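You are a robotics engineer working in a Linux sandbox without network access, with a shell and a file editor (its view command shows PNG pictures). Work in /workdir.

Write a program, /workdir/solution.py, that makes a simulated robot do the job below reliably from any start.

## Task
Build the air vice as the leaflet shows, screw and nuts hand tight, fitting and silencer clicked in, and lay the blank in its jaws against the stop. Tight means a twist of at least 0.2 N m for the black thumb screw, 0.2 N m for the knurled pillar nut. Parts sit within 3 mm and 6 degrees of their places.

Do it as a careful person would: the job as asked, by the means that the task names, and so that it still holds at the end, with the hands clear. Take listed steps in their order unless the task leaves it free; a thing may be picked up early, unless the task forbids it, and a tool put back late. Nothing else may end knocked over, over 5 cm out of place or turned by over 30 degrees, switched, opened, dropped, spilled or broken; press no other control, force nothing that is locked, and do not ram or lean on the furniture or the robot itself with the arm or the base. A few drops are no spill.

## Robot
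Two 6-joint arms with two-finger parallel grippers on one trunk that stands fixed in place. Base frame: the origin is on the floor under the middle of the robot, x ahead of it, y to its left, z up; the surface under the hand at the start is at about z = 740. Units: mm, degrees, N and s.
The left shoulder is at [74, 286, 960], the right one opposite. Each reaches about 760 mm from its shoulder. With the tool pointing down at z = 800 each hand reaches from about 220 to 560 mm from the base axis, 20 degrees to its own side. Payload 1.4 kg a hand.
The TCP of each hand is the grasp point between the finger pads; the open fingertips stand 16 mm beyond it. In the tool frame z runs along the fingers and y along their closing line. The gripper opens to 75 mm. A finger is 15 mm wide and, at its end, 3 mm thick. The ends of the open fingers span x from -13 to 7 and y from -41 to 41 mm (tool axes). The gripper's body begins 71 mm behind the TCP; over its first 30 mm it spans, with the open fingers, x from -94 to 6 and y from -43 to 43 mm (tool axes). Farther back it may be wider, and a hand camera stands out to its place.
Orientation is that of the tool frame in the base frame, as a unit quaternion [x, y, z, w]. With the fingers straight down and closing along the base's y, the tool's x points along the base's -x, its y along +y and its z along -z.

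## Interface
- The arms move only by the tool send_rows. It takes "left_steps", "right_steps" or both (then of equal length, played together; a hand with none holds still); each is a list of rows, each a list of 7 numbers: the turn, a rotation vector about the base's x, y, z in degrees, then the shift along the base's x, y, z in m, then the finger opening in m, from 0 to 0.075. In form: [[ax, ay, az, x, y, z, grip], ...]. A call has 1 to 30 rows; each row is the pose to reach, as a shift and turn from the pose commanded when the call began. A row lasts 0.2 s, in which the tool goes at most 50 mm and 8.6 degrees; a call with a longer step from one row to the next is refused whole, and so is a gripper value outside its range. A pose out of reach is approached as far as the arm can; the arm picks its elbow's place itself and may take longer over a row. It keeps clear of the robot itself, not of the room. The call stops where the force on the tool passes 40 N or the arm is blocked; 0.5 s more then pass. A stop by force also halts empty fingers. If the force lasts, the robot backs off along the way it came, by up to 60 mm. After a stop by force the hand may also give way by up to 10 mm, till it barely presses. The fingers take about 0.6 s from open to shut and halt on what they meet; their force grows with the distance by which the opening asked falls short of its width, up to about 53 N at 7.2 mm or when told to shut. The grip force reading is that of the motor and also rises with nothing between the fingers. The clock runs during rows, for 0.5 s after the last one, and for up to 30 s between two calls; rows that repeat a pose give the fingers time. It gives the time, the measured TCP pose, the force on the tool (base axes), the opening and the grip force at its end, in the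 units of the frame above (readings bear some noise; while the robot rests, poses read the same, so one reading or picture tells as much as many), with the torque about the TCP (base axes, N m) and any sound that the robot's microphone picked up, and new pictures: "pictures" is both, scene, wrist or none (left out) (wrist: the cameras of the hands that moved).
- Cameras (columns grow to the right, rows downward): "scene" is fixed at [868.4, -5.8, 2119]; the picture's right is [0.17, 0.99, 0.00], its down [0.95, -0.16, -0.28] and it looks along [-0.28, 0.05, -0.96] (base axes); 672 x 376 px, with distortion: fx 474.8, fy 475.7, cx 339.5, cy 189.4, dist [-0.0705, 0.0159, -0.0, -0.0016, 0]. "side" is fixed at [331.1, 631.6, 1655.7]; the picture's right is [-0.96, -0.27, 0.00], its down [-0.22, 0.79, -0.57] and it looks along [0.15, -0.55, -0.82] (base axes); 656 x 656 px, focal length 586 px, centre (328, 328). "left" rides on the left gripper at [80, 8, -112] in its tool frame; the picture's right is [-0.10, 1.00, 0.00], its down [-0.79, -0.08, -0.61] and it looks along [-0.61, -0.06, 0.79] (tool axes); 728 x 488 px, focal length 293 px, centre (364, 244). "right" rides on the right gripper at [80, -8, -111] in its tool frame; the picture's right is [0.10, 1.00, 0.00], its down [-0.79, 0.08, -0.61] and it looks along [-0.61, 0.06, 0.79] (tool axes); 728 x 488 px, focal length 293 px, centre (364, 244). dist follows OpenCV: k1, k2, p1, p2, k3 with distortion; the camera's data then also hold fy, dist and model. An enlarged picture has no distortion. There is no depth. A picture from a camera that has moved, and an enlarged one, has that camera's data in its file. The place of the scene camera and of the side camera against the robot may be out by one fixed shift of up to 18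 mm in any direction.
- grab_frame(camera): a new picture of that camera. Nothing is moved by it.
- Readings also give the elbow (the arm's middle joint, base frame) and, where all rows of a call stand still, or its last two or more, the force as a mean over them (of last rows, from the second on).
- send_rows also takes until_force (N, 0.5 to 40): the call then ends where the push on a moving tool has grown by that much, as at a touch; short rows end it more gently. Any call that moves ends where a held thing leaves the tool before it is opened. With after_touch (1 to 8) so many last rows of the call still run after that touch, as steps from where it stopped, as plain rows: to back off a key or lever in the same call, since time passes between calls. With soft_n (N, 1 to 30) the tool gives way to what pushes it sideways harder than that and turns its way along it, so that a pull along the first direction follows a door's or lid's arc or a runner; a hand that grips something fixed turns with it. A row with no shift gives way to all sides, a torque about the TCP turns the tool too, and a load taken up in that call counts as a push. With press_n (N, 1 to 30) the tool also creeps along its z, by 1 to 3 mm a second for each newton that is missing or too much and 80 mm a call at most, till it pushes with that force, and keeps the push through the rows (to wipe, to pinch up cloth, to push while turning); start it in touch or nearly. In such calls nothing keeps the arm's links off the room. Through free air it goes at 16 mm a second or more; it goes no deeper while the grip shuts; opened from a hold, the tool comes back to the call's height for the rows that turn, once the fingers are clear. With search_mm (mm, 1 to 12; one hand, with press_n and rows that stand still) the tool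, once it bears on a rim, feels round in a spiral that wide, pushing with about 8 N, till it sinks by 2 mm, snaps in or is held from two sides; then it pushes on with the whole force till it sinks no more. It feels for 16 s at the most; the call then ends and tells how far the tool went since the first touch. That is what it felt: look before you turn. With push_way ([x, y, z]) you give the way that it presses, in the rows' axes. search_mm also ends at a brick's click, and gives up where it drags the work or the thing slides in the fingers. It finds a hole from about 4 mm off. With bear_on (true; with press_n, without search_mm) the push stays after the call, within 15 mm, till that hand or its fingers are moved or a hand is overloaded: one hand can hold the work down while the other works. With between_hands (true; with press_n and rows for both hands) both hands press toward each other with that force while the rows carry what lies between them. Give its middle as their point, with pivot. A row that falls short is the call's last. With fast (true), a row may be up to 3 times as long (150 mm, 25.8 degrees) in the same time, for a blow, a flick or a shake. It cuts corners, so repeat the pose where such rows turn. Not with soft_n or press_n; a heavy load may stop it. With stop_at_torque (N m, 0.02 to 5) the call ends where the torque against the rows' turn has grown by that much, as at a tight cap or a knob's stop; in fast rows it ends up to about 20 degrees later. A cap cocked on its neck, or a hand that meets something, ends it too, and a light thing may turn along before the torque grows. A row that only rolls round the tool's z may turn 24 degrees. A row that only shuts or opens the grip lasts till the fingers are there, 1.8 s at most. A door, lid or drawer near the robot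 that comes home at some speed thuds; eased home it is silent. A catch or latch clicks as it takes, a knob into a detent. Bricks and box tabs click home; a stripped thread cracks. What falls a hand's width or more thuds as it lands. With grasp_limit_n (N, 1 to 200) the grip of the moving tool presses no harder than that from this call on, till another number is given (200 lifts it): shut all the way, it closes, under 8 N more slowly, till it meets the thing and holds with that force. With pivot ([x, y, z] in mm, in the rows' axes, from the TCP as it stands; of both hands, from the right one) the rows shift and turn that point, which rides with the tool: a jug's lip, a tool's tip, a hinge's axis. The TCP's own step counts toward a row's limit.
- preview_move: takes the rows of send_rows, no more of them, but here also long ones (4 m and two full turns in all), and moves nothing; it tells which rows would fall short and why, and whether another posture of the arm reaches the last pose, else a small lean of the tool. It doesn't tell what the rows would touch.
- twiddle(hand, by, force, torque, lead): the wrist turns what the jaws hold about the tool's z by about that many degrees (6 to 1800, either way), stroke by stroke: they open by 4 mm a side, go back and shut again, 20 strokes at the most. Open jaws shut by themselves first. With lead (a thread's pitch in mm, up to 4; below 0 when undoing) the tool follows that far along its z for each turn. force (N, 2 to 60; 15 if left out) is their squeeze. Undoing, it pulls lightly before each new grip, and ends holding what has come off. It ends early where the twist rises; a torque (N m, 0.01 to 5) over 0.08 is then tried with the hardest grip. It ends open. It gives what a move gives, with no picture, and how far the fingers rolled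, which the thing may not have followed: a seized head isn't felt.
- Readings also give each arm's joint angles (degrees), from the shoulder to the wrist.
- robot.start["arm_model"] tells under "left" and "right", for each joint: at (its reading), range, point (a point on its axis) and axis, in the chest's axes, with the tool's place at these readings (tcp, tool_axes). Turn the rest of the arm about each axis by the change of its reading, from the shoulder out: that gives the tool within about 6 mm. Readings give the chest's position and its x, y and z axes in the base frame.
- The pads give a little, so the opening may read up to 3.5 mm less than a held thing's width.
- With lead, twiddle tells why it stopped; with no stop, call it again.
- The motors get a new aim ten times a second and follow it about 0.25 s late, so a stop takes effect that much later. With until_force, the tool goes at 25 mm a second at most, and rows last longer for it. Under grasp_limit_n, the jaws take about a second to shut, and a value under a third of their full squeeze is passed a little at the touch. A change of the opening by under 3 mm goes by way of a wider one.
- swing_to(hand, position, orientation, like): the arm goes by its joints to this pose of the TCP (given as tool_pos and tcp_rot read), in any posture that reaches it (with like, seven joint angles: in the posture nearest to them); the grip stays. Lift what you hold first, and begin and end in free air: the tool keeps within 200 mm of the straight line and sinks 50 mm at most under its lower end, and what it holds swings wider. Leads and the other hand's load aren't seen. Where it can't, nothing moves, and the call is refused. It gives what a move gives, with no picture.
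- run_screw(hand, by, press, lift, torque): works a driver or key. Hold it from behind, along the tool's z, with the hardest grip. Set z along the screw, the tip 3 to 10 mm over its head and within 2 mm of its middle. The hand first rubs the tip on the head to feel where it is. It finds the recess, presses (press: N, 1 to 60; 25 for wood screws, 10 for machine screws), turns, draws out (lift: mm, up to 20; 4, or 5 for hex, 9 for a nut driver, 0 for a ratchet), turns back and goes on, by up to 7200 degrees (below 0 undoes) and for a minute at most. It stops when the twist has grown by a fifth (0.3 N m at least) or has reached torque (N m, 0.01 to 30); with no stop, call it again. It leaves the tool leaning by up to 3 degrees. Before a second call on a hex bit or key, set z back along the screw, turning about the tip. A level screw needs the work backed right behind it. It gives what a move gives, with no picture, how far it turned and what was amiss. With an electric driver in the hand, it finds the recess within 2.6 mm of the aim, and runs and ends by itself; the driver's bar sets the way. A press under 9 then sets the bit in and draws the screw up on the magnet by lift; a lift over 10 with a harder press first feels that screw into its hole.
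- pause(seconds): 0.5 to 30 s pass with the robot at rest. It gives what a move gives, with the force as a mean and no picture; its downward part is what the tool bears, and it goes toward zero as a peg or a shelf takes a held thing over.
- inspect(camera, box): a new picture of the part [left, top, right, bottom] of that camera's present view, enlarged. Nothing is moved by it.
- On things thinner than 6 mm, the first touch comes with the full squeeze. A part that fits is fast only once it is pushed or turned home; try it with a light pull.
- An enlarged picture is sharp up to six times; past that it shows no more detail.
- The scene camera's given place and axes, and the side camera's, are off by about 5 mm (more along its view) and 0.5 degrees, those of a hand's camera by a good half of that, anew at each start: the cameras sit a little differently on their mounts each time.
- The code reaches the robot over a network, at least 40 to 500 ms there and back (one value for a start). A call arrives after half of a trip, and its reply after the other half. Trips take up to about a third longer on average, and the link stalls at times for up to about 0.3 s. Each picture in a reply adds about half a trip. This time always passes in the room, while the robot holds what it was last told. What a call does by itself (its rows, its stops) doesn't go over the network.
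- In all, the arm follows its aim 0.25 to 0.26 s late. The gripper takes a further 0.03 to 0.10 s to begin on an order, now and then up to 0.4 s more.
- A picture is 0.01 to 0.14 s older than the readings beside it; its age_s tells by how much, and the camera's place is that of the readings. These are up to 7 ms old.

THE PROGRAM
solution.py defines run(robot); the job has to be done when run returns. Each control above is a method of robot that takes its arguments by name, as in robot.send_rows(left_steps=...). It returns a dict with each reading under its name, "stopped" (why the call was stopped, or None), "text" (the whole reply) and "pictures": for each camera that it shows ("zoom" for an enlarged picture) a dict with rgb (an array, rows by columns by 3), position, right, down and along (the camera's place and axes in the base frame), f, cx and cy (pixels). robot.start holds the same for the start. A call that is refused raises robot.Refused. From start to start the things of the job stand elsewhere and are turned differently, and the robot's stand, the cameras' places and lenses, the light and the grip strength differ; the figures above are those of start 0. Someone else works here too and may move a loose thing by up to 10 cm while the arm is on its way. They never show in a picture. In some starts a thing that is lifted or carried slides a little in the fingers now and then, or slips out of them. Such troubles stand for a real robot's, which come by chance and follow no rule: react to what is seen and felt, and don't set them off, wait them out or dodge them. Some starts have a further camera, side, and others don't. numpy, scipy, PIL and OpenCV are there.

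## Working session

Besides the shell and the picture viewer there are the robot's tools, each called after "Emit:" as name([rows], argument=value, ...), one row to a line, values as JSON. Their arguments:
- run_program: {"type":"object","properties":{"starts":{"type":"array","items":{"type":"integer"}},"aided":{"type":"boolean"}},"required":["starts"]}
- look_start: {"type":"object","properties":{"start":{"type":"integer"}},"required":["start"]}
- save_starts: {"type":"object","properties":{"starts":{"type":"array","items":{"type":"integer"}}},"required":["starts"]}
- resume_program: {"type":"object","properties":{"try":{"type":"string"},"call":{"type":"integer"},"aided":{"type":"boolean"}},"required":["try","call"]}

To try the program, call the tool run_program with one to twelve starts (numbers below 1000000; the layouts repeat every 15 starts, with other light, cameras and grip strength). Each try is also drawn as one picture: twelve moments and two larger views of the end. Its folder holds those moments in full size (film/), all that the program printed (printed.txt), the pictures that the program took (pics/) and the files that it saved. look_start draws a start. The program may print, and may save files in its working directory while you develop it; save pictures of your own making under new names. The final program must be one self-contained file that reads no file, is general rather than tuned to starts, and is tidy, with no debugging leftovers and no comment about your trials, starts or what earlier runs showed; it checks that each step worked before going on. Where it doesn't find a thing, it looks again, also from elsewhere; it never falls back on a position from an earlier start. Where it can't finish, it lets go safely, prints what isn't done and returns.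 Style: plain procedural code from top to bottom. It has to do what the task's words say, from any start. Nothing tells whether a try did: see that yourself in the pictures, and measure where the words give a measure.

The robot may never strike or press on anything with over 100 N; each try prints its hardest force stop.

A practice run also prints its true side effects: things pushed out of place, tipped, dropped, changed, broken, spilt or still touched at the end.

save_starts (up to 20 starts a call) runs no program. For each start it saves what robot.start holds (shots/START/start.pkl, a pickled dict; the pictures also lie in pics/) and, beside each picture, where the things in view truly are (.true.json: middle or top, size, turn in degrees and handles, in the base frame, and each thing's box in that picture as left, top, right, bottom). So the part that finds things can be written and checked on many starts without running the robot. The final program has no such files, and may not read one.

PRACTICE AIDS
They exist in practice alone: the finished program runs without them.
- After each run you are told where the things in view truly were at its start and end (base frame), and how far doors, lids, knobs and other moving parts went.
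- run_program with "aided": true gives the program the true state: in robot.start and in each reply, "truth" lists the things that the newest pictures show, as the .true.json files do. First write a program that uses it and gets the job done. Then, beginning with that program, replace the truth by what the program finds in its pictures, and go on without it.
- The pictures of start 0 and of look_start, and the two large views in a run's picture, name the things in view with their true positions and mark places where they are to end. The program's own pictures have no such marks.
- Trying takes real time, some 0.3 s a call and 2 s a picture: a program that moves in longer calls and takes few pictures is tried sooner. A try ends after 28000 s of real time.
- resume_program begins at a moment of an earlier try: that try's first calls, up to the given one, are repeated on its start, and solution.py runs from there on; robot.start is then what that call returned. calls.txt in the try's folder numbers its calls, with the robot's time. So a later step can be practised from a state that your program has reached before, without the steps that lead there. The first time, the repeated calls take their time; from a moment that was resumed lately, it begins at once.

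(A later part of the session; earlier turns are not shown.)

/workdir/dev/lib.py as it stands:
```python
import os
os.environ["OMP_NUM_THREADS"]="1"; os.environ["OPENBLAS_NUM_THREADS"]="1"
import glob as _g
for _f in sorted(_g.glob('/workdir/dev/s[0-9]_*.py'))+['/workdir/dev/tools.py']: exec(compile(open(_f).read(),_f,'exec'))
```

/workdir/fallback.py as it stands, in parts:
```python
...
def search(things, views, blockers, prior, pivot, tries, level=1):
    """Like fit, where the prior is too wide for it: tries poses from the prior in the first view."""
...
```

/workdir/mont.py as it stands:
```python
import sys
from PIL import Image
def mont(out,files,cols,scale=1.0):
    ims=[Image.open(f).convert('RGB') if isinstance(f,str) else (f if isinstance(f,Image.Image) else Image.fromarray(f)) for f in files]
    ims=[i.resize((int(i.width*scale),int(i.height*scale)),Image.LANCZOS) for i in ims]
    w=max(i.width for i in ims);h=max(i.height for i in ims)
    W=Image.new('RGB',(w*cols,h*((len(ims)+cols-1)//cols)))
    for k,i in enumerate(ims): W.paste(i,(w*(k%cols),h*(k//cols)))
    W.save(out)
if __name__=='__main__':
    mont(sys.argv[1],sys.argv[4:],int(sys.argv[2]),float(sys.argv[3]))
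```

View /workdir/v/m.png

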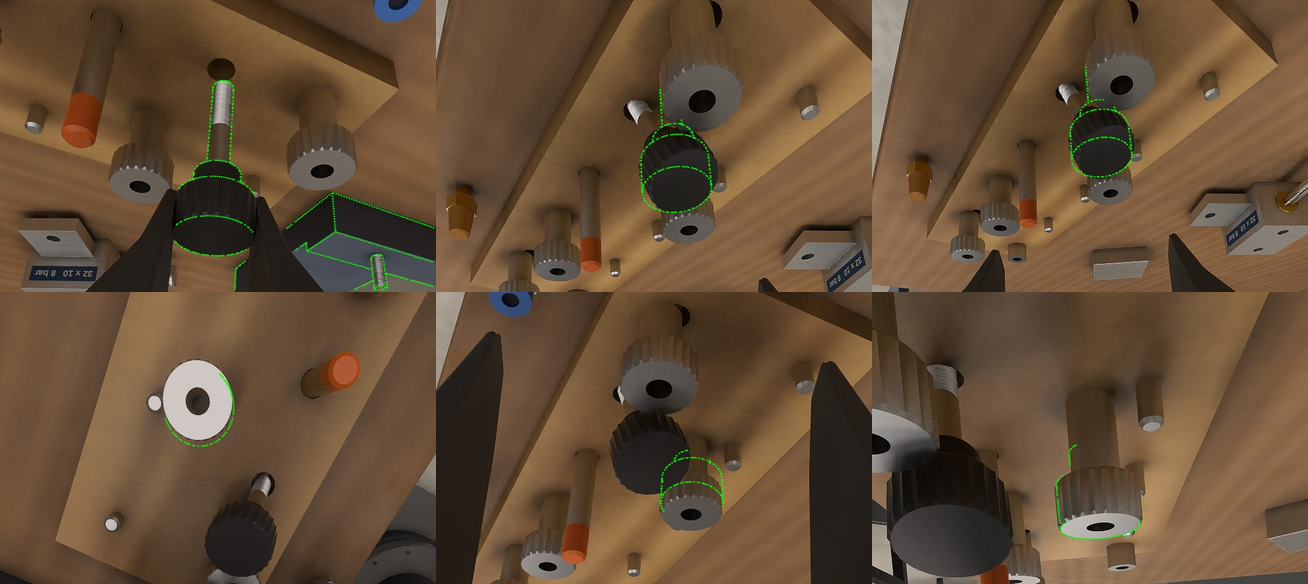

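```bash
cd /workdir; cat dev/s2_shapes.py; sed -n 1,227p dev/s5_find.py | grep -n -E "^def |^[A-Z_]+ =" ; W=120 dev/G 040_start30 208 216 alight; W=120 dev/G 040_start30 256 286 alight | grep -v -E "bear|height"
```

```text
def finger(side):
    """One finger, with its flat inner face at y = 0 of the tool frame."""
    def section(x0, x1, thickness, z):
        return [(x0, 0, z), (x1, 0, z), (x1, side * thickness, z), (x0, side * thickness, z)]
    tip, waist, root = section(-6, 5.8, 2.7, 16), section(-26.9, 6.6, 7, -11.3), section(-62, 7, 22.6, -50)
    heel = section(-60, 0, 19, -42) + section(-97, 7, 28, -55) + section(-97, 7, 28, -71)
    return shape(lumps=[tip + waist, waist + root, heel],
                 lines=[(tip[0], tip[1]), (tip[1], tip[2]), (tip[2], waist[2]), (waist[2], root[2]), (tip[0], waist[0])])


# Each thing's frame is at the middle of its foot. The base's x runs from the fixed jaw to the cylinder.
DECK, RAIL, RACK_TOP = 21.6, 27.7, 16.0
PLATE = [(-15.1, -36.5, DECK), (58.3, -36.5, DECK), (58.3, 36.5, DECK), (-15.1, 36.5, DECK)]
RACK_HOLES = [(x, -28, RACK_TOP, 5.5 if x < 0 else 4.2) for x in (-112, -67, -22, 23, 68)]
STEM = upright(0, 0, [(3.1, 0), (3.9, 0.9), (3.9, 8)])
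SHAPES = dict(
    base=shape([(-135, 135, -64.9, 64.9, 0, DECK), (-15.8, 135, 36.6, 64.9, DECK, RAIL),
                (-15.8, 135, -64.9, -36.6, DECK, RAIL)],
               [upright(x, y, [(3.7, RAIL), (3.7, 49.5), (2.9, 51)]) for x in (13.1, 92.2) for y in (-52, 52)]
               + [upright(x, y, [(2.9, RAIL), (2.9, 32.8), (1.7, 34.8)]) for x in (-1.9, 28.1) for y in (-52, 52)],
               [(-116, 26, DECK, 5.1), (-116, -26, DECK, 5.1), (-116, 0, DECK, 4.2), (-54.7, 37.6, DECK, 5.1)],
               [(PLATE[i - 1], PLATE[i]) for i in range(4)], step=2),
    rack=shape([(-135, 135, -52, 52, 0, RACK_TOP)],
               [upright(x, 28, [(3.7, RACK_TOP), (3.7, 26.6), (2.5, 28)]) for x in (-112, -58, -4, 50, 113)],
               RACK_HOLES, step=2),
    leaflet=shape(lumps=[block(0, 230, -210, 210, 0, 4) + [(150, -210, 280), (150, 210, 280)]], step=2,
                  lines=[((0, -210, 4), (0, 210, 4)), ((0, -210, 4), (20, -210, 41)), ((0, 210, 4), (20, 210, 41))]),
    spacer=shape(lathes=[upright(0, 0, [(9, 0), (9, 14)])], holes=[(0, 0, 14, 4.3), (0, 0, 0, 4.3)]),
    dowel=shape(lathes=[upright(0, 0, [(3.5, 0), (5, 1.7), (5, 28.3), (3.5, 30)])]),
    fixed=shape([(-19, 9.9, -38, 38, 0, 32)] + t_slot(19, -1, 38),
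                holes=[(-5, y, z, r) for y, r in ((-26, 5.35), (0, 4.25), (26, 5.35)) for z in (0, 32)]),
    screw=shape(lathes=[upright(0, 0, [(2.8, 0), (3.9, 1.5), (3.9, 42), (8, 42), (8, 52), (12.95, 52), (12.95, 66)])]),
    slider=shape([(-10.9, 10.9, -25, 25, 0, 32), (-20, 20, 25, 36, 0, 5.7), (-20, 20, -36, -25, 0, 5.7)]
                 + t_slot(-20, 1, 25) + t_slot(20, -1, 25)),
    keeper=shape([(-24, 24, -18, 18, 0, 10)],
                 holes=[(x, 7, z, r) for x, r in ((-15.1, 3.8), (0, 4.7), (15.1, 3.8)) for z in (0, 10)]),
    cylinder=shape([(-30, 30, -25, 25, 0, 42), (-20, 20, 25, 63, 6, 15.9), (-20, 20, -63, -25, 6, 15.9)],
                   [(pose(ry(-90), (0, 0, 20.3)), [(9.9, 30), (9.9, 31), (3.9, 31), (3.9, 74), (8.2, 74), (8.2, 78)])],
                   [(0, y, z, 4.5) for y in (-52, 52) for z in (6, 15.9)] + [(x, 0, 42, 4.25) for x in (-18, 18)]),
    nut=shape(lathes=[upright(0, 0, [(7.5, 0), (7.5, 23.8), (12.6, 23.8), (12.25, 37)])],
              holes=[(0, 0, 37, 4.3), (0, 0, 0, 4.3)]),
    soft=shape([(0, 7.6, -28, 28, 0, 40), (7.6, 11.6, -28, 28, 0, 35), (-4.7, 0, -4.4, 4.4, 10.5, 31.8),
                (-9.1, -4.7, -9.3, 9.3, 10.5, 31.8)]),
    guard=shape([(-16.4, 16.4, -25.5, 25.5, 33.6, 36.3), (-16.4, 16.4, 22.7, 25.5, 0, 33.6),
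                 (-16.4, 16.4, -25.5, -22.7, 0, 33.6)]),
    silencer=shape(lathes=[STEM, upright(0, 0, [(6.8, 16), (5.2, 30.1), (4, 31.5)])], lumps=[drum(7.8, 8, 16)]),
    fitting=shape(lathes=[STEM, upright(0, 0, [(7, 16), (7, 27)])], holes=[(0, 0, 27, 2.9)], lumps=[drum(7.8, 8, 16)]),
    pin=shape(lathes=[upright(0, 0, [(3.6, 0), (5, 1.6), (5, 51.6), (5, 64.5), (3.8, 66)])]),
    blank=shape([(-32, 32, -28.2, 28.2, 0, 19)]),
    finger=finger(1),
    thumb=finger(-1),
    palm=shape(lumps=[block(-97, 7, -45, 45, -90, -64), drum(33, -250, -90, -44)]),
    limb=shape(lumps=[block(-75, 45, -50, 50, -40, 300)]),
)
ROUND = ("dowel", "screw", "nut", "spacer", "silencer", "fitting", "pin")
5:def overhead(views, area, scale=1.6):
34:TINTS = dict(base=((-0.33, -0.42, 0), (0.12, 0.12, 0.5)), rack=((-0.03, 0.01, 0.22), (0.08, 0.12, 0.14)),
39:KINDS = dict(cylinder=1, slider=1, fixed=1, blank=1, guard=1, keeper=2, soft=2, screw=1, nut=4, spacer=1, pin=1,
41:SINKS = dict(pin=12, dowel=12, screw=12, silencer=8, fitting=8)  # into the rack's holes
42:LOOK_ALIKE = dict(base=[0, 180], rack=[0, 180], keeper=[0, 180], fixed=[0, 180], blank=[0, 90])
45:def tint_map(top, kind):
62:def paint(mask, pixels, value):
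67:def table_top(top):
75:def unexplained(top, things):
84:def rests(kind):
97:def resting(kind, R):
103:def stencil(kind, rest):
117:def sightings(top, tint, kind, rest, most):
148:def levels(things, kind, T):
160:def candidates(top, things, kind, most):
181:def inside(points, thing, grown=0.0):
187:def overlap(eye, one, other):
195:def find(top, things, wanted, least, ghosts=()):
208:def odd_spots(top, things, table):
226:def of_kind(things, kind):
208 bearings left 0.91 1080 [0.16 -0.05 0.04 0.21 -0.24 -0.01] [-13.99 -10.15 2.04 0.3 -1.03 -0.04 -3.95 -0.3 -1.69 0.41
208 HOME? slider 0.90 429 [-0.51 -0.23 0.14 0.07 0.06 0.01]
208 DONE slider
208 plan keeper left pick 1.24 direct 2000.00 2.34 via 7.47 tilt 49.92 J3 66.78
210 closely keeper 0.92 289 [1.29 -0.02 -0.54 0.15 0.2 -0.08]
212 gripped 35.50 [-1.12 0.36 0.21 0.24 -0.19 0.23]
213 site False 7.17 [400. 40. 740.] gap 9
214 STOPPED stopped in row 16 (left hand): the held thing left the tool; the commanded pose is now the measured one
214 TROUBLE stopped in row 16 (left hand): the held thing left the tool; the commanded pose is now the measured one
256 HOME? keeper 0.93 236 [-0.46 0.47 0.23 -0.78 0. 0.36]
256 DONE keeper
256 nudge keeper left 13.55 [-39. 9. 0.] [-16. 86. 41. -8. 16. 69.] 65.00 [32. -7. 6.]
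258 closely keeper 0.92 286 [2.78 -1.37 -1.92 0.55 -0. 0.15]
260 nudged [-35.54 9.21 -0.46] [2.5 -1.1 0.]
263 closely keeper 0.95 304 [-7.81 3.6 1.64 -0.07 -0.13 1.07]
263 nudge keeper left 0.99 [-53. 11. 0.] [-16. 81. 37. 21. -8. -82.] 45.00 [26. -5. 4.]
266 closely keeper 0.94 314 [4.13 2.37 -2.44 0.14 0. 0.11]
268 nudged [-44.3 8.6 7.51] [-1.8 0.3 2.1]
271 closely keeper 0.96 320 [6.36 0.26 1.01 -0.11 -0.03 0.33]
271 plan keeper left rough pick 13.76 direct 2000.00 1.32 via 5.73 tilt 40.02 J3 35.64
271 nudge keeper left 5.51 [-39. 8. 0.] [-14. 77. 45. 21. 24. 102.] 45.00 [32. -6. 4.]
274 closely keeper 0.98 299 [0.25 -2.6 -2.09 -0.53 0.53 -0.34]
276 nudged [-26.11 7.28 6.58] [5.1 -2.8 -1.2]
279 closely keeper 0.96 300 [1.25 -1.48 0.42 0.07 0.11 -0.54]
279 plan keeper left rough pick 9.65 direct 2000.00 1.32 via 5.73 tilt 39.43 J3 47.56
281 closely keeper 0.90 287 [2.53 2.43 -0.8 0.28 0.27 0.4]
283 gripped 47.00 [0.37 -0.28 0.42 -0.03 -0.03 -0.1]
284 site False 5.61 [400. 40. 740.] gap 9
285 STOPPED stopped in row 23 (left hand): the held thing left the tool; the commanded pose is now the measured one
285 TROUBLE stopped in row 23 (left hand): the held thing left the tool; the commanded pose is now the measured one
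```

```bash
cd /workdir; W=110 dev/G 040_start30 339 466 alight vice bearings | grep -v -E "^[0-9]+ (bear|group)" | head -100
```

```text
339 HOME? cylinder 0.86 465 [0.77 -0.51 0.34 0.2 0.05 0.01]
339 DONE cylinder
339 plan nut left pick 0.29 direct 0.59 0.36 via 1000.00 tilt 45.06 J3 69.02
339 plan nut left pick 0.18 direct 0.36 0.36 via 1000.00 tilt 35.07 J3 66.34
339 plan nut left pick 0.18 direct 0.36 0.36 via 1000.00 tilt 35.01 J3 67.59
339 plan nut right pick 0.54 direct 1.91 0.36 via 1000.00 tilt 54.64 J3 123.74
344 closely nut 0.75 228 [-0.74 -2.31 0.62 -0.13 0.5 0.01]
346 gripped 24.80 [-0.19 0.2 0.49 -0.16 -0.16 0.11]
347 site True 0.36 [590. 130. 785.] gap 9
351 held nut 0.81 245 [-0.02 -0.12 -0.94 0.03 -0.15 -0.05]
352 peck 0 [-1. -0.6 4.] early 0
353 height 0.60 of 5.80
358 HOME? nut 0.81 260 [-0.27 0.36 -0.05 -0.25 -0.08 0.01]
358 stroke left 80 tilt 35.00 43 7.50
363 back [-3.7 2.3 -0.] 0.06
364 turned 7.22 24.80 [-0.7 0.9 -0.2] 0.00 [-6.8 1.4 1.6]
365 back [1. 1.1 -2.] -0.03
366 turned 6.94 25.20 [1.7 -3.2 -0.7] -0.01 [-3. -0.5 0.9]
367 back [-1.2 0.2 -1.] -0.03
368 turned 6.67 25.20 [-0. -0.8 -1.3] -0.05 [-5.6 -0.2 0.3]
369 back [0.2 -0.2 -0.5] 0.00
370 turned 6.39 24.80 [0.7 -1.2 -0.2] -0.05 [-7.7 1.2 0.1]
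371 back [-0.8 1.1 -0.4] 0.03
372 turned 6.11 25.20 [0.4 -0.5 -0.8] 0.00 [-3.2 0.2 0.6]
373 back [1. 0.1 0.3] 0.04
374 turned 5.83 25.20 [1. -1.6 0.5] -0.02 [-0.2 0.2 1.9]
375 back [0. -0.2 0.8] 0.01
376 turned 5.56 24.80 [0.7 -2. 1.3] -0.03 [-5.9 1.7 0.4]
377 back [-1.5 1.6 0.1] 0.01
378 turned 5.28 25.20 [-0.1 -0.4 -0.1] -0.03 [-8.2 1.1 1.4]
379 back [0.9 0.7 1.1] 0.06
380 turned 5.00 25.20 [0.8 -2.8 0.6] -0.01 [-0.9 -0.7 2.8]
381 back [-0.4 -0.4 -2.5] -0.01
382 turned 4.72 24.80 [0.2 -2. -3.1] -0.09 [-10.6 1.7 0.7]
383 back [0.1 -1.2 0.3] 0.04
384 turned 4.44 25.20 [0.1 -1.6 0.1] 0.02 [-5.6 1.1 0.6]
385 back [-0.4 -0.5 1.5] 0.02
386 turned 4.17 25.20 [0.5 -0.6 0.9] 0.01 [-7.9 0.9 1.5]
387 back [1. 0.3 -0.1] 0.02
388 turned 3.89 24.80 [0.8 -1.2 -0.7] -0.06 [-5.9 1.1 0.1]
389 back [0.3 0.6 -0.1] 0.07
390 turned 3.61 25.20 [0.3 -1.5 -0.8] -0.02 [-4.8 -0.2 -0.2]
391 back [-1. -0.5 0.9] 0.05
392 turned 3.33 25.20 [-0.1 -0.5 0.7] -0.01 [-6.9 0.8 1.]
393 back [-1.7 0.4 -1.5] 0.03
394 turned 3.06 24.80 [-0.5 -0.4 -2.] 0.00 [-3.7 0.8 1.1]
395 back [0.5 0.8 0.2] 0.08
396 turned 2.78 25.20 [0.9 -2.2 -0.4] -0.05 [-8.5 1.4 0.9]
397 back [-0.3 1.6 1.4] 0.08
398 turned 2.50 25.20 [0.8 -1.9 0.9] 0.00 [-13.6 2. 0.5]
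399 back [0.1 0.5 -2.] 0.02
400 turned 2.22 24.80 [1.2 -1.4 -1.8] 0.02 [-10.4 1.3 -0.2]
401 back [-0.8 -1.4 0.1] 0.05
402 turned 1.94 25.20 [0.1 -1.3 -0.5] -0.01 [-8.4 1.4 0.]
403 back [-0. 0.1 2.3] 0.04
404 turned 1.67 25.20 [0.8 -2.9 1.8] -0.04 [-11. 2.3 1.9]
405 back [3.3 -4.1 0.9] 0.04
406 turned 1.39 24.80 [1.6 -2.5 -0.1] 0.00 [-10.5 1.3 -0.7]
407 back [-2.9 2.2 -2.3] 0.00
408 turned 1.11 25.20 [-0.3 0.5 -2.7] -0.03 [-8.4 1.8 0.7]
409 back [-0.4 0.8 -1.2] 0.01
410 turned 0.83 25.20 [0.4 -1.1 -1.8] -0.08 [-2.8 0.7 1.1]
411 back [-0.4 1.4 -0.1] 0.01
412 turned 0.56 24.80 [0.3 -1.2 -0.8] -0.03 [-2.7 0.4 0.8]
413 back [1. 0.4 -0.7] 0.04
414 turned 0.28 25.20 [0.8 -1.7 -1.1] -0.01 [-1.2 -0.3 0.6]
415 back [-0.3 0.1 0.3] 0.01
416 turned 0.00 24.80 [-0.1 0.2 -9.2] -0.04 [-10.5 1.7 0.2]
417 back [-0.2 -1.1 0.7] 0.04
418 turned -0.28 24.80 [1.6 -3.3 -0.1] 0.09 [-7. 0.1 0.3]
419 back [-0.2 -0.5 -0.4] 0.02
420 turned -0.56 24.40 [6.1 -9.4 -0.8] 0.06 [-6.7 -0.9 -0.2]
422 TROUBLE the nut does not come tight
436 stroke left 85 tilt 35.00 43 0
442 back [-0.2 3.4 -0.1] 0.04
443 turned -0.30 24.80 [1.3 -2. -1.3] 0.15 [-4.5 0.9 0.6]
446 twist 0 0.31 24.80
447 twist 1 0.27 25.20
448 twist 2 0.30 25.20
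449 twist 3 0.28 24.80
450 twist 4 0.19 24.80
451 twist 5 0.06 24.80
453 back [-0.3 1.6 3.4] 0.03
454 turned -0.59 24.80 [-0.7 -0.3 2.3] 0.03 [-0.5 -0.7 2.2]
455 back [-3.5 0.8 0.4] 0.02
456 turned -0.89 25.20 [0.5 -0.9 -0.2] 0.04 [-0.1 -0.7 2.]
457 back [-0.5 1.8 -0.7] 0.07
458 turned -1.18 25.20 [0.3 -0.2 -0.8] -0.04 [-5.6 0.1 0.9]
461 twist 0 0.38 24.40
462 twist 1 0.46 24.40
463 twist 2 0.54 24.40
466 DONE nut
466 plan nut left pick 0.29 direct 0.59 0.47 via 1000.00 tilt 45.11 J3 68.59
466 plan nut left pick 0.23 direct 0.47 0.47 via 1000.00 tilt 40.06 J3 71.69
466 plan nut right pick 0.29 direct 0.62 0.47 via 1000.00 tilt 44.50 J3 118.58
```

```bash
cd /workdir; cat > dev/tl.py <<'E'
import sys,re
run=sys.argv[1]; lim=float(sys.argv[2]) if len(sys.argv)>2 else 0.4
out=[]
for l in open(f'/workdir/runs/{run}/log.txt'):
    n=int(re.match(r'\[(\d+)',l).group(1)); b=re.sub(r'\s+',' ',l.split(']',1)[1]).strip().replace('[ ','[').replace(' ]',']')
    w=b.split()
    if w[0]=='stroke': out.append('\n%d %s:'%(n,b))
    elif w[0]=='turned' and float(w[1])<lim: out.append(' T%s %s m%s;'%(w[1],re.search(r'\[.*?\]',b).group(0),re.search(r'\] (\S+) \[',b).group(1)))
    elif w[0]=='twist': out.append(' '+w[2])
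    elif w[0]=='TROUBLE': out.append(' <%d %s>'%(n,b[8:60]))
    elif w[0]=='vice':
        v=[float(x) for x in re.search(r'\[(.*?)\]',b).group(1).split()]
        if abs(v[0])+abs(v[1])>1.5 or abs(v[5])>0.5: out.append(' {vice %.1f %.1f %.1f}'%(v[0],v[1],v[5]))
print(''.join(out))
E
for r in 30 36 39; do echo "== $r"; python3 dev/tl.py 040_start$r; done
```

```text
== 30

157 stroke left 215 tilt 10.00 44 7.50: T0.03 [-0.3 -0.8 0.1] m0.04; T-0.71 [-0.4 -2.3 -2.6] m0.29; 0.34 0.46 0.53 <214 stopped in row 16 (left hand): the held thing left t> <285 stopped in row 23 (left hand): the held thing left t>
358 stroke left 80 tilt 35.00 43 7.50: T0.28 [0.8 -1.7 -1.1] m-0.01; T0.00 [-0.1 0.2 -9.2] m-0.04; T-0.28 [1.6 -3.3 -0.1] m0.09; T-0.56 [6.1 -9.4 -0.8] m0.06; <422 the nut does not come tight>
436 stroke left 85 tilt 35.00 43 0: T-0.30 [1.3 -2. -1.3] m0.15; 0.31 0.27 0.30 0.28 0.19 0.06 T-0.59 [-0.7 -0.3 2.3] m0.03; T-0.89 [0.5 -0.9 -0.2] m0.04; T-1.18 [0.3 -0.2 -0.8] m-0.04; 0.38 0.46 0.54
485 stroke left 85 tilt 50.00 38.00 7.50: T0.12 [0.1 -1.3 -3.] m-0.06; T-0.17 [0.5 -1.7 1.1] m0.06; T-0.47 [5.7 -10.8 2.1] m-0.01; <545 the nut does not come tight>
559 stroke left 85 tilt 50.00 38.00 0: T-0.30 [1.2 -3.2 -0.5] m0.04; T-0.59 [0.3 -1.3 0.4] m0.11; T-0.89 [0.9 -2.4 -1.4] m0.15; 0.09 0.04 0.17 0.30 0.35 0.38 0.47 0.54
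602 stroke left 215 tilt 5.00 43 7.50: T0.03 [-0.3 1.3 -2.7] m0.00; <631 stopped in row 16 (left hand): the held thing left t> <632 stopped in row 8 (left hand): the held thing left th>
646 stroke left 215 tilt 5.00 43 0.03: T-0.71 [-0.6 0.3 -4.3] m0.14; 0.33 0.43 0.41 0.43 0.41 0.35 0.28 0.27 0.21 0.15 0.06 <669 stopped in row 14 (left hand): the held thing left t>
683 stroke left 215 tilt 5.00 43 0: T-0.75 [-1.1 -0.3 -3.8] m0.01; T-1.49 [-5.1 -5.4 -2.1] m0.07; <694 the nut does not come tight>
708 stroke left 215 tilt 5.00 43 0: <715 stopped in row 10 (left hand): the held thing left t>
729 stroke left 215 tilt 5.00 43 0: T-0.75 [-1.7 -0.6 -4.3] m0.06; <738 stopped in row 14 (left hand): the held thing left t>
752 stroke left 215 tilt 5.00 43 0: T-0.75 [-1. -0.2 -4.5] m0.15; 0.20 0.25 0.28 0.40 0.56
788 stroke left 220 tilt 10.00 34.00 7.50: T-0.14 [-0.7 -0.9 -2.3] m0.00; T-0.90 [-0.2 -0.9 0.9] m0.15; 0.39 0.43 0.52 <946 stopped in row 13 (right hand): the arm was blocked;>
== 36

179 stroke left 215 tilt 10.00 44 7.50: T0.03 [-0.9 -0.6 -1.6] m0.00; T-0.71 [-2.8 -3.8 -1.2] m0.12; T-1.46 [-0.4 -0.8 -0.1] m0.23; 0.31 0.48 0.20 0.37 0.36 0.46 0.54
385 stroke left 110 tilt 35.00 43 7.50: T0.24 [-0.4 -0.5 -3.6] m-0.05; T-0.14 [-0.1 -1.9 -0.] m-0.04; T-0.52 [-1.2 -0.5 -0.9] m0.11; T-0.90 [-0.5 -0.1 -3.1] m0.06; T-1.28 [4.1 -13. -2.8] m0.00; <437 the nut does not come tight>
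451 stroke left 110 tilt 35.00 43 0: T-0.38 [-0.3 -0.7 -1.6] m0.08; T-0.76 [-0.2 -1. -1.3] m0.06; T-1.15 [-0.1 -0.3 -2.1] m0.08; 0.40 0.43 0.36 0.28 0.23 0.20 0.05 T-1.53 [-0.2 -0.8 1.4] m0.11; 0.46 0.40 0.40 0.34 0.23 0.24 0.15 0.04 T-1.91 [0.4 -1.9 2.1] m0.12; 0.46 0.47 0.43 0.39 0.35 0.33 0.26 0.21 0.14 0.26 0.35 0.35 T-2.29 [-0.4 -0.4 2.8] m0.22; 0.44 0.52
529 stroke left 100 tilt 50.00 38.00 7.50: T0.21 [-0.3 -1. -2.5] m-0.12; T-0.14 [-0.1 -0.5 -1.6] m0.12; T-0.49 [0.9 -2.4 -12.5] m0.03; T-0.83 [2.8 -8.4 -4.1] m0.03; <583 the nut does not come tight>
597 stroke left 100 tilt 50.00 38.00 0: T-0.35 [3.4 -10.4 0.7] m-0.06; <606 the nut does not come tight>
620 stroke left 100 tilt 50.00 38.00 0: T-0.35 [-0.3 -0.7 0.3] m0.01; T-0.69 [-0.5 -1.1 -0.5] m0.02; T-1.04 [0.2 -1.5 -1.8] m-0.02; 0.07 0.07 0.22 0.38 0.39 0.57
661 stroke left 220 tilt 5.00 43 7.50: T-0.14 [0.7 -0.9 -0.7] m0.20; 0.23 0.33 0.31 0.38 0.40 0.47 0.46 0.57
720 stroke left 215 tilt 10.00 34.00 7.50: T0.03 [-0.1 -0.6 -0.7] m-0.02; T-0.71 [-0.8 -0.5 -1.2] m0.11; T-1.46 [-0.3 -0.5 -1.2] m0.08; 0.35 0.51 <886 the blank is not where it was>
== 39
 <122 the screw is not where it was>
172 stroke left 215 tilt 10.00 44 7.50: T0.03 [-0.6 -0.7 -2.1] m0.00; T-0.71 [0. -0.9 1.5] m0.24; 0.35 0.49 0.58
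323 stroke left 90 tilt 35.00 43 7.50: T0.31 [-0.1 -2.5 -0.7] m-0.02; T0.00 [-0.2 -1.8 -0.8] m-0.11; T-0.31 [0.5 -1.6 -1.2] m0.17; 0.33 0.38 0.31 0.28 0.34 0.22 0.15 0.09 T-0.62 [-1.9 -0.3 1.8] m0.09; T-0.94 [-0.5 -0.6 -2.6] m0.07; T-1.25 [0.1 -1.2 -2.7] m0.04; 0.42 0.59
417 stroke left 85 tilt 50.00 38.00 7.50: T0.12 [0.4 -1.7 -2.6] m0.00; T-0.17 [0.6 -1.4 -0.3] m0.21; 0.22 0.21 0.06 T-0.47 [-0.3 -1.9 1.3] m0.12; T-0.76 [1.9 -2.7 -1.1] m0.11; T-1.06 [0.7 -0.4 -2.1] m0.16; 0.24 0.17 0.17 0.10 T-1.35 [0.2 0.1 -5.4] m0.08; 0.36 0.27 0.28 0.23 0.20 0.23 0.27 0.37 0.52 {vice -6.0 -2.6 4.0}
527 stroke left 215 tilt 5.00 43 7.50: T0.03 [-0.6 -1. -0.9] m0.01; <556 stopped in row 13 (left hand): the held thing left t>
568 stroke left 215 tilt 5.00 43 0.03: <575 stopped in row 9 (left hand): the held thing left th>
587 stroke left 215 tilt 5.00 43 0.03: T-0.71 [0.4 0.7 -3.5] m0.09; T-1.46 [0.2 -0. -2.5] m0.06; 0.30 0.45 0.48 0.53
624 stroke left 175 tilt 15.00 34.00 7.50: T0.21 [-0.5 -1.5 -2.9] m0.00; T-0.40 [-0. -1.4 -1.7] m0.01; T-1.01 [-0.4 -1.4 -2.8] m0.04; 0.24 0.16 0.21 0.34 0.42 0.45 0.53
```

```bash
cd /workdir/runs/040_start30; ls; sed -n '212,216p;284,287p' calls.txt | cut -c1-260; cd /workdir; W=120 dev/G 040_start30 214 250 alight | grep -v -E " bear |height" | head -30; W=130 dev/G 040_start30 895 950 alight vice bearings| head -60
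```

```text
calls.txt
ck
film
film.png
log.txt
o
pics
printed.txt
solution.py
212 477.6 s send_rows
213 479.2 s send_rows
214 482.9 s send_rows
215 485.5 s send_rows
216 487.0 s swing_to
284 685.1 s send_rows
285 690.3 s send_rows
286 693.9 s send_rows
287 695.4 s swing_to
214 STOPPED stopped in row 16 (left hand): the held thing left the tool; the commanded pose is now the measured one
214 TROUBLE stopped in row 16 (left hand): the held thing left the tool; the commanded pose is now the measured one
228 group base 0.87 0 [0.06 0.1 0. -0. 0. 0.01]
228 group rack 0.87 0 [-0.01 -0.07 0. -0. -0. -0.01]
228 plan keeper left rough pick 4.60 direct 2000.00 2.32 via 7.14 tilt 39.99 J3 51.96
231 closely keeper 0.91 275 [2.16 -0.13 -1.08 -0.35 0.66 -0.22]
233 gripped 35.10 [0.73 -0.46 -0.39 -0.03 0.16 0.14]
234 site False 7.02 [400. 40. 740.] gap 9
236 held keeper 0.89 329 [-0.62 -0.23 0.02 0.62 -0.39 0.56]
237 peck 0 [2. 2.2 1.2] early 0.21
239 plan keeper left pick 0.47 direct 2.32 2.32 via 1000.00 tilt 30.00 J3 92.24
241 closely keeper 0.99 294 [-0.16 -3.27 0.36 0.38 -0.13 -0.11]
243 gripped 47.40 [0.04 -0.3 -0.94 0.03 0.11 0.12]
244 site True 1.59 [583. 130. 768.] gap 6.50
247 vice 0.85 246 [-0.06 -0.14 0. -0. 0. 0.]
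248 bearings left 0.90 802 [-1.34 -0.68 0.18 0.11 -0.09 -0.09] [-14.21 -9.99 2.03 0.27 -1.04 -0.14 -3.93 -0.31 -1.71 0.4
248 held keeper 0.94 374 [-0.31 -0.35 -0.33 0.4 -0.64 0.29]
249 peck 0 [-0.3 -0.3 20.2] early 0
895 HOME? guard 0.87 283 [-0.81 -0.5 0.03 0. 1.21 -0.39]
895 DONE guard
895 plan silencer right pick 0.05 direct 2000.00 0.26 via 15.61 tilt 4.05 J3 118.15
900 closely silencer 0.68 142 [0.83 -2.61 -5.36 -9.47 -2.39 1.82]
902 gripped 14.40 [-2.58 0.3 -4.25 -0.35 -0.52 -0.19]
903 site False 15.56 [573. -215. 750.] gap 9
905 held silencer 0.76 147 [-1.58 -0.05 0.02 0.04 0.12 -0.17]
906 peck 0 [-1.2 -0.5 -0.3] early 0
908 plan silencer right pick 1.49 direct 4.06 0.23 via 1004.33 tilt 35.10 J3 73.05
911 closely silencer 0.83 128 [-0.95 0.8 -6.4 -1.91 -2.8 2.06]
913 gripped 14.40 [3.17 2.13 -2.22 -0.4 0.67 -0.13]
914 site True 3.77 [539. 69. 796.] gap 9
918 held silencer 0.87 69 [5.78 -0.67 -6.55 -0.69 2.58 2.2]
919 peck 0 [-0.4 -1.5 6.] early 0
920 bear 1 0.00 [-0.6 1.8 3.6] [-0.6 -0.3 1.7]
920 height 5.43 of 8
921 bear 3 1.50 [-0.5 1.2 3.] [-2.2 -2.4 3.6]
921 height 5.19 of 8
922 bear 5 3.00 [-0.5 0.9 2.4] [-1.2 -0.9 4.6]
922 height 4.70 of 8
923 peck 1 [-0.4 0.1 6.4] early 0
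924 bear 1 0.00 [-0.3 -0.4 3.2] [-1.7 -2.4 0.5]
924 height 4.96 of 8
925 bear 3 1.50 [1.4 -0.5 3.6] [-0.7 -0.8 3.]
925 height 4.96 of 8
926 bear 5 3.00 [-0.5 0.6 2.3] [-1.5 -1.4 5.4]
926 height 4.81 of 8
927 peck 2 [1.5 -0.5 6.1] early 0
928 bear 1 0.00 [0.5 1.5 3.8] [-1.3 -0.8 0.9]
928 height 5.46 of 8
929 bear 3 1.50 [0.6 0.4 3.1] [-0.8 -0.5 2.7]
929 height 4.91 of 8
930 bear 5 3.00 [0.1 0.4 2.5] [-0.1 0.4 5.3]
930 height 4.93 of 8
931 peck 3 [-1.5 -0.2 6.1] early 0
932 bear 1 0.00 [0.1 1.2 3.5] [-0.5 -1.4 1.3]
932 height 5.35 of 8
933 bear 3 1.50 [0.6 -0. 3.1] [-0.4 1.6 3.3]
933 height 5.04 of 8
934 bear 5 3.00 [-0.6 0.3 2.5] [-1.4 -1.7 5.]
934 height 4.85 of 8
938 held silencer 0.76 69 [3.79 -0.39 -4.33 -0.42 2.84 0.19]
939 peck 4 [0.3 -0.3 5.7] early 0
940 bear 1 0.00 [0.3 0.5 2.] [-2.4 -2.8 0.6]
940 height 3.09 of 8
941 bear 1 0.00 [0.4 0.6 3.7] [0.4 -0.5 2.1]
941 height 3.75 of 8
942 bear 3 1.50 [0.7 -0.6 2.4] [-1.2 0. 4.]
942 height 3.25 of 8
943 bear 5 3.00 [-0.1 -0.2 1.1] [-0.8 -1. 5.5]
943 height 2.70 of 8
944 bear 4 1 [0.3 0. 0.9] [-0.9 -2.2 4.4]
945 bear 8 1 [-0.2 0. -1.2] [0.1 -0.4 7.2]
946 STOPPED stopped in row 13 (right hand): the arm was blocked; the commanded pose is now the measured one
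946 TROUBLE stopped in row 13 (right hand): the arm was blocked; the commanded pose is now the measured one
946 site False 1000.00 [412. -52. 747.] gap 3
```

View /workdir/runs/040_start30/film.png

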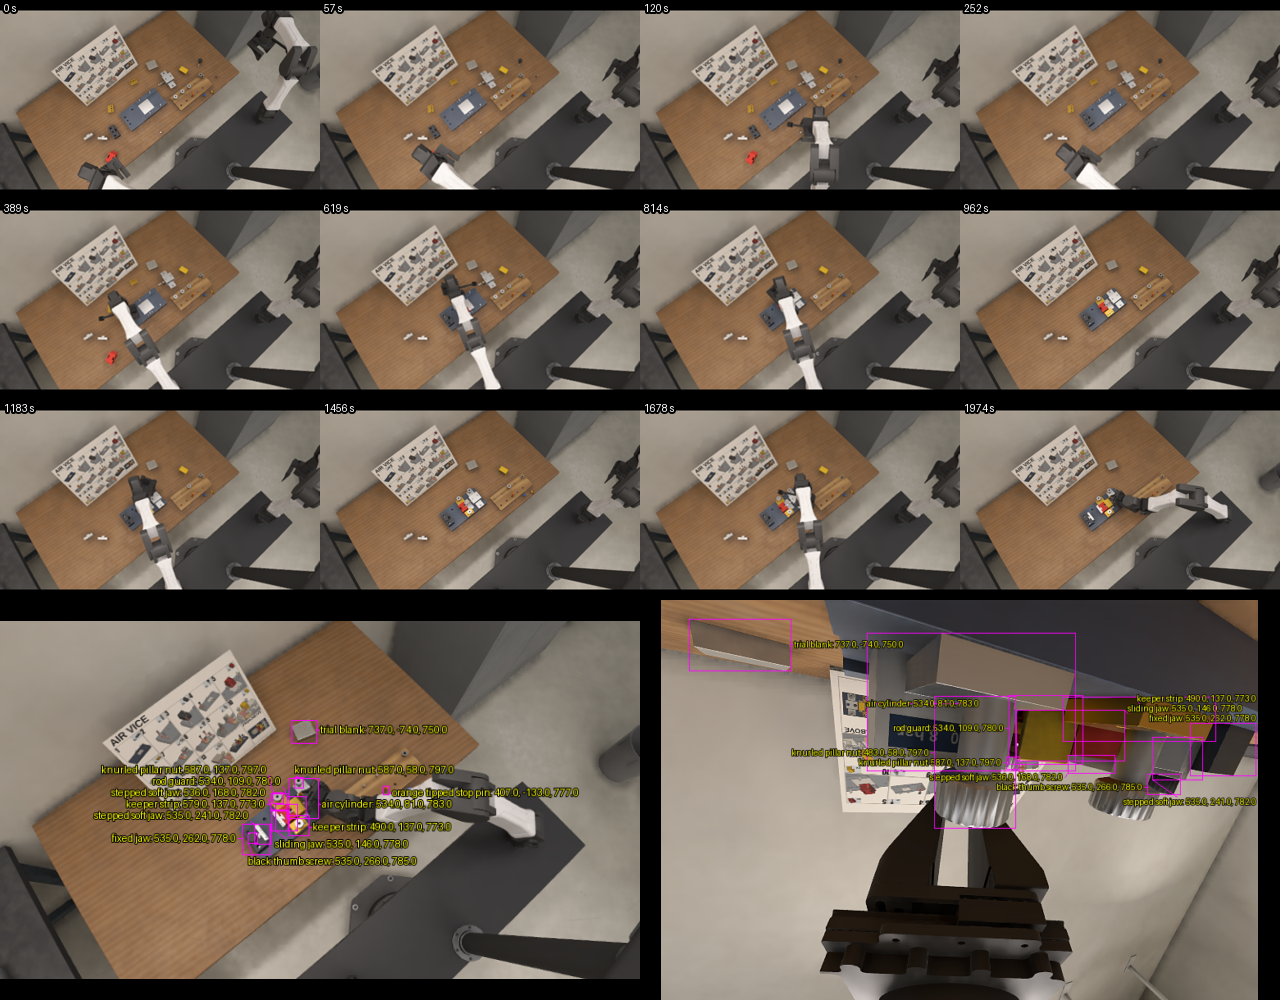

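```bash
cd /workdir; d=runs/040_start30/o; python3 mont.py v/m.png 3 0.6 $d/0900_*closely.jpg $d/0905_*held.jpg $d/0911*.jpg $(ls $d/0918*held.jpg | head -1) $d/0210*.jpg $d/0281*.jpg; python3 mont.py v/m2.png 2 0.3 $d/0228*again.jpg $(ls $d/02[89]*again.jpg $d/030*again.jpg 2>/dev/null| head -1); cat dev/z1.py; sed -n 60,227p dev/s5_find.py
```

```text
from lib import *
import re
from PIL import Image
def load_view(run,n,T):
    calls=[int(l.split()[0]) for l in open(f'../runs/{run}/calls.txt') if l.split()[-1] in ('inspect','grab_frame')]
    files=sorted(glob.glob(f'../runs/{run}/pics/*.png'),key=lambda f:int(os.path.basename(f).split('_')[0]))
    f=[files[calls.index(n)-len(calls)]]
    j=json.load(open(f[0][:-4]+'.json')); j['rgb']=np.array(Image.open(f[0]).convert('RGB'))
    return dict(make_view(j),T=T)
def state(run,n):
    cks=sorted(int(os.path.basename(f)[:-4]) for f in glob.glob(f'../runs/{run}/ck/[0-9]*.pkl'))
    return pickle.load(open(f'../runs/{run}/ck/{max(k for k in cks if k<=n)}.pkl','rb'))[0]
if __name__=='__main__':
  for run in sys.argv[1:]:
    for l in open(f'../runs/{run}/log.txt'):
        m=re.match(r'\[(\d+) .*?\] closely (\w+) (\S+) \d+ \[(.*?)\]',l)
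        if not m: continue
        n=int(m[1]); w=state(run,n); arm=[a for a in w.arms if not a.parked][0]
        th=min(of_kind(w.things,m[2]),key=lambda t:np.linalg.norm(middle(t)-hand(arm)[:3,3]))
        v=load_view(run,n,hand(arm)@arm.camera)
        if v is None: continue
        r=search([th],[v],solids(w,th),spread((4,4,6),(.5,.5,2)),middle(th),16)
        sd=np.sqrt(np.diag(np.linalg.inv(r['known']+np.linalg.inv(spread((4,4,6),(.5,.5,2))))))[2]
        print(run[-2:],n,arm.name[0],m[2][:5],'%.2f>%.2f'%(float(m[3]),r['support']),'z %.1f>%.1f(%.1f)'%(float(m[4].split()[2]),pose_twist(r['X'],middle(th))[2],sd),middle(th)[:2].round().astype(int),arm.angles[1:4].round().astype(int))


def paint(mask, pixels, value):
    cv2.fillConvexPoly(mask, cv2.convexHull(np.rint(pixels).clip(-9999, 9999).astype(np.int32)), value)
    return mask


def table_top(top):
    """Marks in the view where things on the table may show, and gives the table's corners."""
    wood = cv2.morphologyEx(np.uint8(tint_map(top, "table") > 0.3), cv2.MORPH_OPEN, np.ones((9, 9)))
    rim = max(cv2.findContours(wood, cv2.RETR_EXTERNAL, cv2.CHAIN_APPROX_SIMPLE)[0], key=cv2.contourArea)
    top["table"] = cv2.dilate(paint(0 * wood, rim, 1), np.ones((31, 31)))
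    return np.array([on_level(top, 2.0 * pixel, TABLE) for pixel in cv2.convexHull(rim)[:, 0]])


def unexplained(top, things):
    """1 where the halved view shows none of the known things, or only the rack's board."""
    mask = cv2.erode(np.uint8(halved(top, 1)[..., 1] > 0), np.ones((7, 7)))
    for thing in things:
        for piece in SHAPES[thing["kind"]]["pieces"][thing["kind"] == "rack":]:
            paint(mask, project(top, apply(thing["T"], piece))[0] / 2, 0)
    return mask


def rests(kind):
    """The poses in which a thing can lie on a level surface, the upright one first."""
    model = SHAPES[kind]
    volumes = [ConvexHull(piece).volume for piece in model["pieces"]]
    planes = ConvexHull(model["corners"] - np.average(model["centres"], 0, volumes)).equations
    ups = [UP]
    for plane in planes:
        up = -plane[:3] if kind not in ROUND else np.array([np.hypot(*plane[:2]), 0, -plane[2]])
        if plane[3] > planes[planes[:, :3] @ plane[:3] > 0.7, 3].max() - 0.01 and max(ups @ up) < 0.99:
            ups.append(up)
    return [resting(kind, turn_onto(up + (1e-6, 0, 0), UP)) for up in ups]


def resting(kind, R):
    """The pose with that turn which puts a thing on z = 0, its middle over the origin."""
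    model = SHAPES[kind]
    return pose(R, -np.r_[(R @ model["middle"])[:2], (model["corners"] @ R[2]).min()])


def stencil(kind, rest):
    """What shows of a thing from straight above: edge points, their directions, points just inside and outside."""
    thing, eye = dict(kind=kind, T=rest), UP * 900
    points, directions, gaps = outline(thing, eye)
    shown = ~hidden(points, eye, [thing]) & (np.abs(directions[:, 2]) < 0.95)
    length = np.cumsum(gaps * shown)
    chosen = np.searchsorted(length, (np.arange(70) + 0.5) / 70 * length[-1])
    points, directions = points[chosen], directions[chosen]
    across = unit(np.cross(directions, UP)) * np.clip(SHAPES[kind]["radius"] / 20, 2.5, 5)
    beside = np.vstack([points + across, points - across])
    inside = hidden(eye + (beside - eye) * 1.2, eye, [thing])
    return points, directions, beside[inside][::2], beside[~inside][::2]


def sightings(top, tint, kind, rest, most):
    """The best places for a thing in that rest: score, pose about a point of it, that point's height and pixel."""
    points, directions, inside, outside = stencil(kind, rest)
    anchor, extent = points.mean(0), np.ptp(points[:, :2], axis=0)
    offsets, depth = np.vstack([points, inside, outside]) - anchor, top["T"][2, 3] - TABLE - anchor[2]
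    maps = np.concatenate([edge_maps(top, 1), np.uint8(tint * 255)[None]]).ravel()
    likely = cv2.blur(tint, (int(0.5 * extent.min()) + 4,) * 2) * top["table"]
    stride = 1 if extent.max() < 40 else 2
    pixels = np.argwhere(likely[::stride, ::stride] > (0.22 if extent.max() > 100 else 0.1))[:, ::-1] * stride
    parallax = np.rint(offsets[:, 2, None, None] / depth * (pixels - top["c"] / 2)).astype(np.int32)
    spots = (pixels + parallax) @ [1, tint.shape[1]]
    best, turns = np.zeros(len(pixels)), np.zeros(len(pixels))
    span = 45 if kind == "leaflet" else 0.1 if kind in ROUND and abs(rest[2, 2]) > 0.99 else 180
    for turn in np.arange(-span, span, np.clip(300 / extent.max(), 1.4, 15)):
        axes = rz(-turn) @ top["T"][:3, :2]
        along, channels = directions @ axes, np.full(len(offsets), 8)
        channels[:len(along)] = np.rint(np.arctan2(along[:, 0], -along[:, 1]) * 8 / np.pi) % 8
        at = np.rint(offsets @ axes * top["f"] / 2 / depth).astype(int) @ [1, tint.shape[1]] + channels * tint.size
        under = np.split(maps.take(at[:, None] + spots, mode="clip"), [len(points), len(points) + len(inside)])
        edges, within, beyond = (rows.sum(0, dtype=np.uint16) / (255 * max(len(rows), 1)) for rows in under)
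        score = (edges + 0.05) * (within - 0.5 * beyond)
        turns[score > best] = turn
        best = np.maximum(best, score)
    found = []
    while len(found) < most and best.max(initial=0) > 0.03:
        i = best.argmax()
        found.append((best[i], pose(rz(turns[i])) @ shifted(rest, -anchor), anchor[2], 2.0 * pixels[i]))
        best[np.linalg.norm(pixels - pixels[i], axis=1) < max(10, 0.25 * extent.min())] = 0
    return found


def levels(things, kind, T):
    """The heights at which a thing with its foot about there may stand."""
    found = {0}
    for rack in of_kind(things, "rack"):
        x, y, _ = apply(inv(rack["T"]), T[:3, 3])
        if abs(x) < 140 and abs(y) < 57:
            found = {RACK_TOP} | (found if abs(x) > 130 or abs(y) > 47 else set())
            if kind in SINKS and min(np.hypot(x - hole[0], y - hole[1]) for hole in RACK_HOLES) < 3:
                found.add(RACK_TOP - SINKS[kind])
    return found


def candidates(top, things, kind, most):
    """Standing things of a kind that the view from above shows besides the known ones."""
    tint = tint_map(top, kind)
    if kind not in ("rack", "slider", "fitting", "silencer"):
        light = top["cache"]["colours"][..., 2] > (-0.2 if kind in ("dowel", "pin") else -9)
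        tint = np.maximum(tint, light * (tint_map(top, "table") < 0.1) * np.where(halved(top, 1)[..., 1] > 215, 0.7, 0.4))
    tint = np.float32(tint * unexplained(top, things))
    poses = [resting(kind, ry(tilt)) for tilt in ((0, 180) if kind == "nut" else (0,))]
    seen = sorted((s for rest in poses for s in sightings(top, tint, kind, rest, most)), key=lambda s: -s[0])
    found = []
    for score, T, height, pixel in seen[:most + len(poses) - 1]:
        for level, turn in itertools.product((0, 4, 8, RACK_TOP), LOOK_ALIKE.get(kind, [0])):
            thing = dict(kind=kind, T=shifted(T, on_level(top, pixel, TABLE + level + height)), doubt=1.5)
            thing["T"] = about(rz(turn), middle(thing)) @ thing["T"]
            if level in levels(things, kind, thing["T"]):
                result = fit([thing], [top], things, spread((3, 3, 15 if kind == "base" else 0.3), (0.3, 0.3, 5)), middle(thing), 3)
                clear = (result["support"] + score) * min(1, result["count"] / 12) - 0.1 * (lean(T) > 1)
                found.append(dict(thing, T=result["X"] @ thing["T"], clear=clear))
    return found


def inside(points, thing, grown=0.0):
    """Which points lie within the thing."""
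    planes = SHAPES[thing["kind"]]["planes"]
    return (planes[..., :3] @ apply(inv(thing["T"]), points).T + planes[..., 3:] < grown).all(1).any(0)


def overlap(eye, one, other):
    """Whether two things that were seen from eye can only be two readings of the same thing."""
    def covered(a, b):
        points = apply(a["T"], SHAPES[a["kind"]]["corners"]) * 0.6 + 0.4 * middle(a)
        return hidden(eye + 1.2 * (points - eye), eye, [b]).mean() + 2 * inside(points, b).mean()
    return max(covered(one, other), covered(other, one)) > 0.45


def find(top, things, wanted, least, ghosts=()):
    """Adds to things the clearest sightings of the wanted kinds, up to their numbers. Ghosts are sightings known to be false."""
    found, taken = [], list(ghosts)
    for kind, number in wanted.items():
        if len(of_kind(things, kind)) < number:
            found += candidates(top, things, kind, number + 2)
    for thing in sorted(found, key=lambda thing: -thing["clear"]):
        if (thing["clear"] > least and len(of_kind(things, thing["kind"])) < wanted[thing["kind"]]
                and not any(overlap(top["T"][:3, 3], thing, other) for other in taken)):
            things.append(thing)
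            taken.append(thing)


def odd_spots(top, things, table):
    """Places where the view from above shows corners that no known thing accounts for, the plainest first."""
    image = cv2.GaussianBlur(np.log(halved(top, 1) + 25), (0, 0), 0.8)
    mask = cv2.erode(paint(np.zeros(image.shape[:2], np.uint8), project(top, table)[0] / 2, 1), np.ones((9, 9)))
    mask &= cv2.erode(unexplained(top, of_kind(things, "leaflet")), np.ones((15, 15)))
    for pixel in project(top, visible_edges(top, things, [], 2.0, 99999)[0])[0] / 2:
        cv2.circle(mask, np.rint(pixel).astype(int), 3, 0, -1)
    gx, gy = (np.tanh(2 * cv2.Sobel(image, -1, *way)) * mask[..., None] for way in ((1, 0), (0, 1)))
    xx, yy, xy = (cv2.GaussianBlur(g.mean(2), (0, 0), 7) for g in (gx * gx, gy * gy, gx * gy))
    odd, spots = xx + yy - np.hypot(xx - yy, 2 * xy), []
    while odd.max() > 0.1 and len(spots) < 8:
        blobs = cv2.connectedComponents(np.uint8(odd > 0.35 * odd.max()))[1]
        blob = blobs == blobs.flat[odd.argmax()]
        spots.append(2.0 * np.argwhere(blob).mean(0)[::-1])
        odd[cv2.dilate(np.uint8(blob), np.ones((15, 15))) > 0] = 0
    return spots


def of_kind(things, kind):
    return [thing for thing in things if thing["kind"] == kind]
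```

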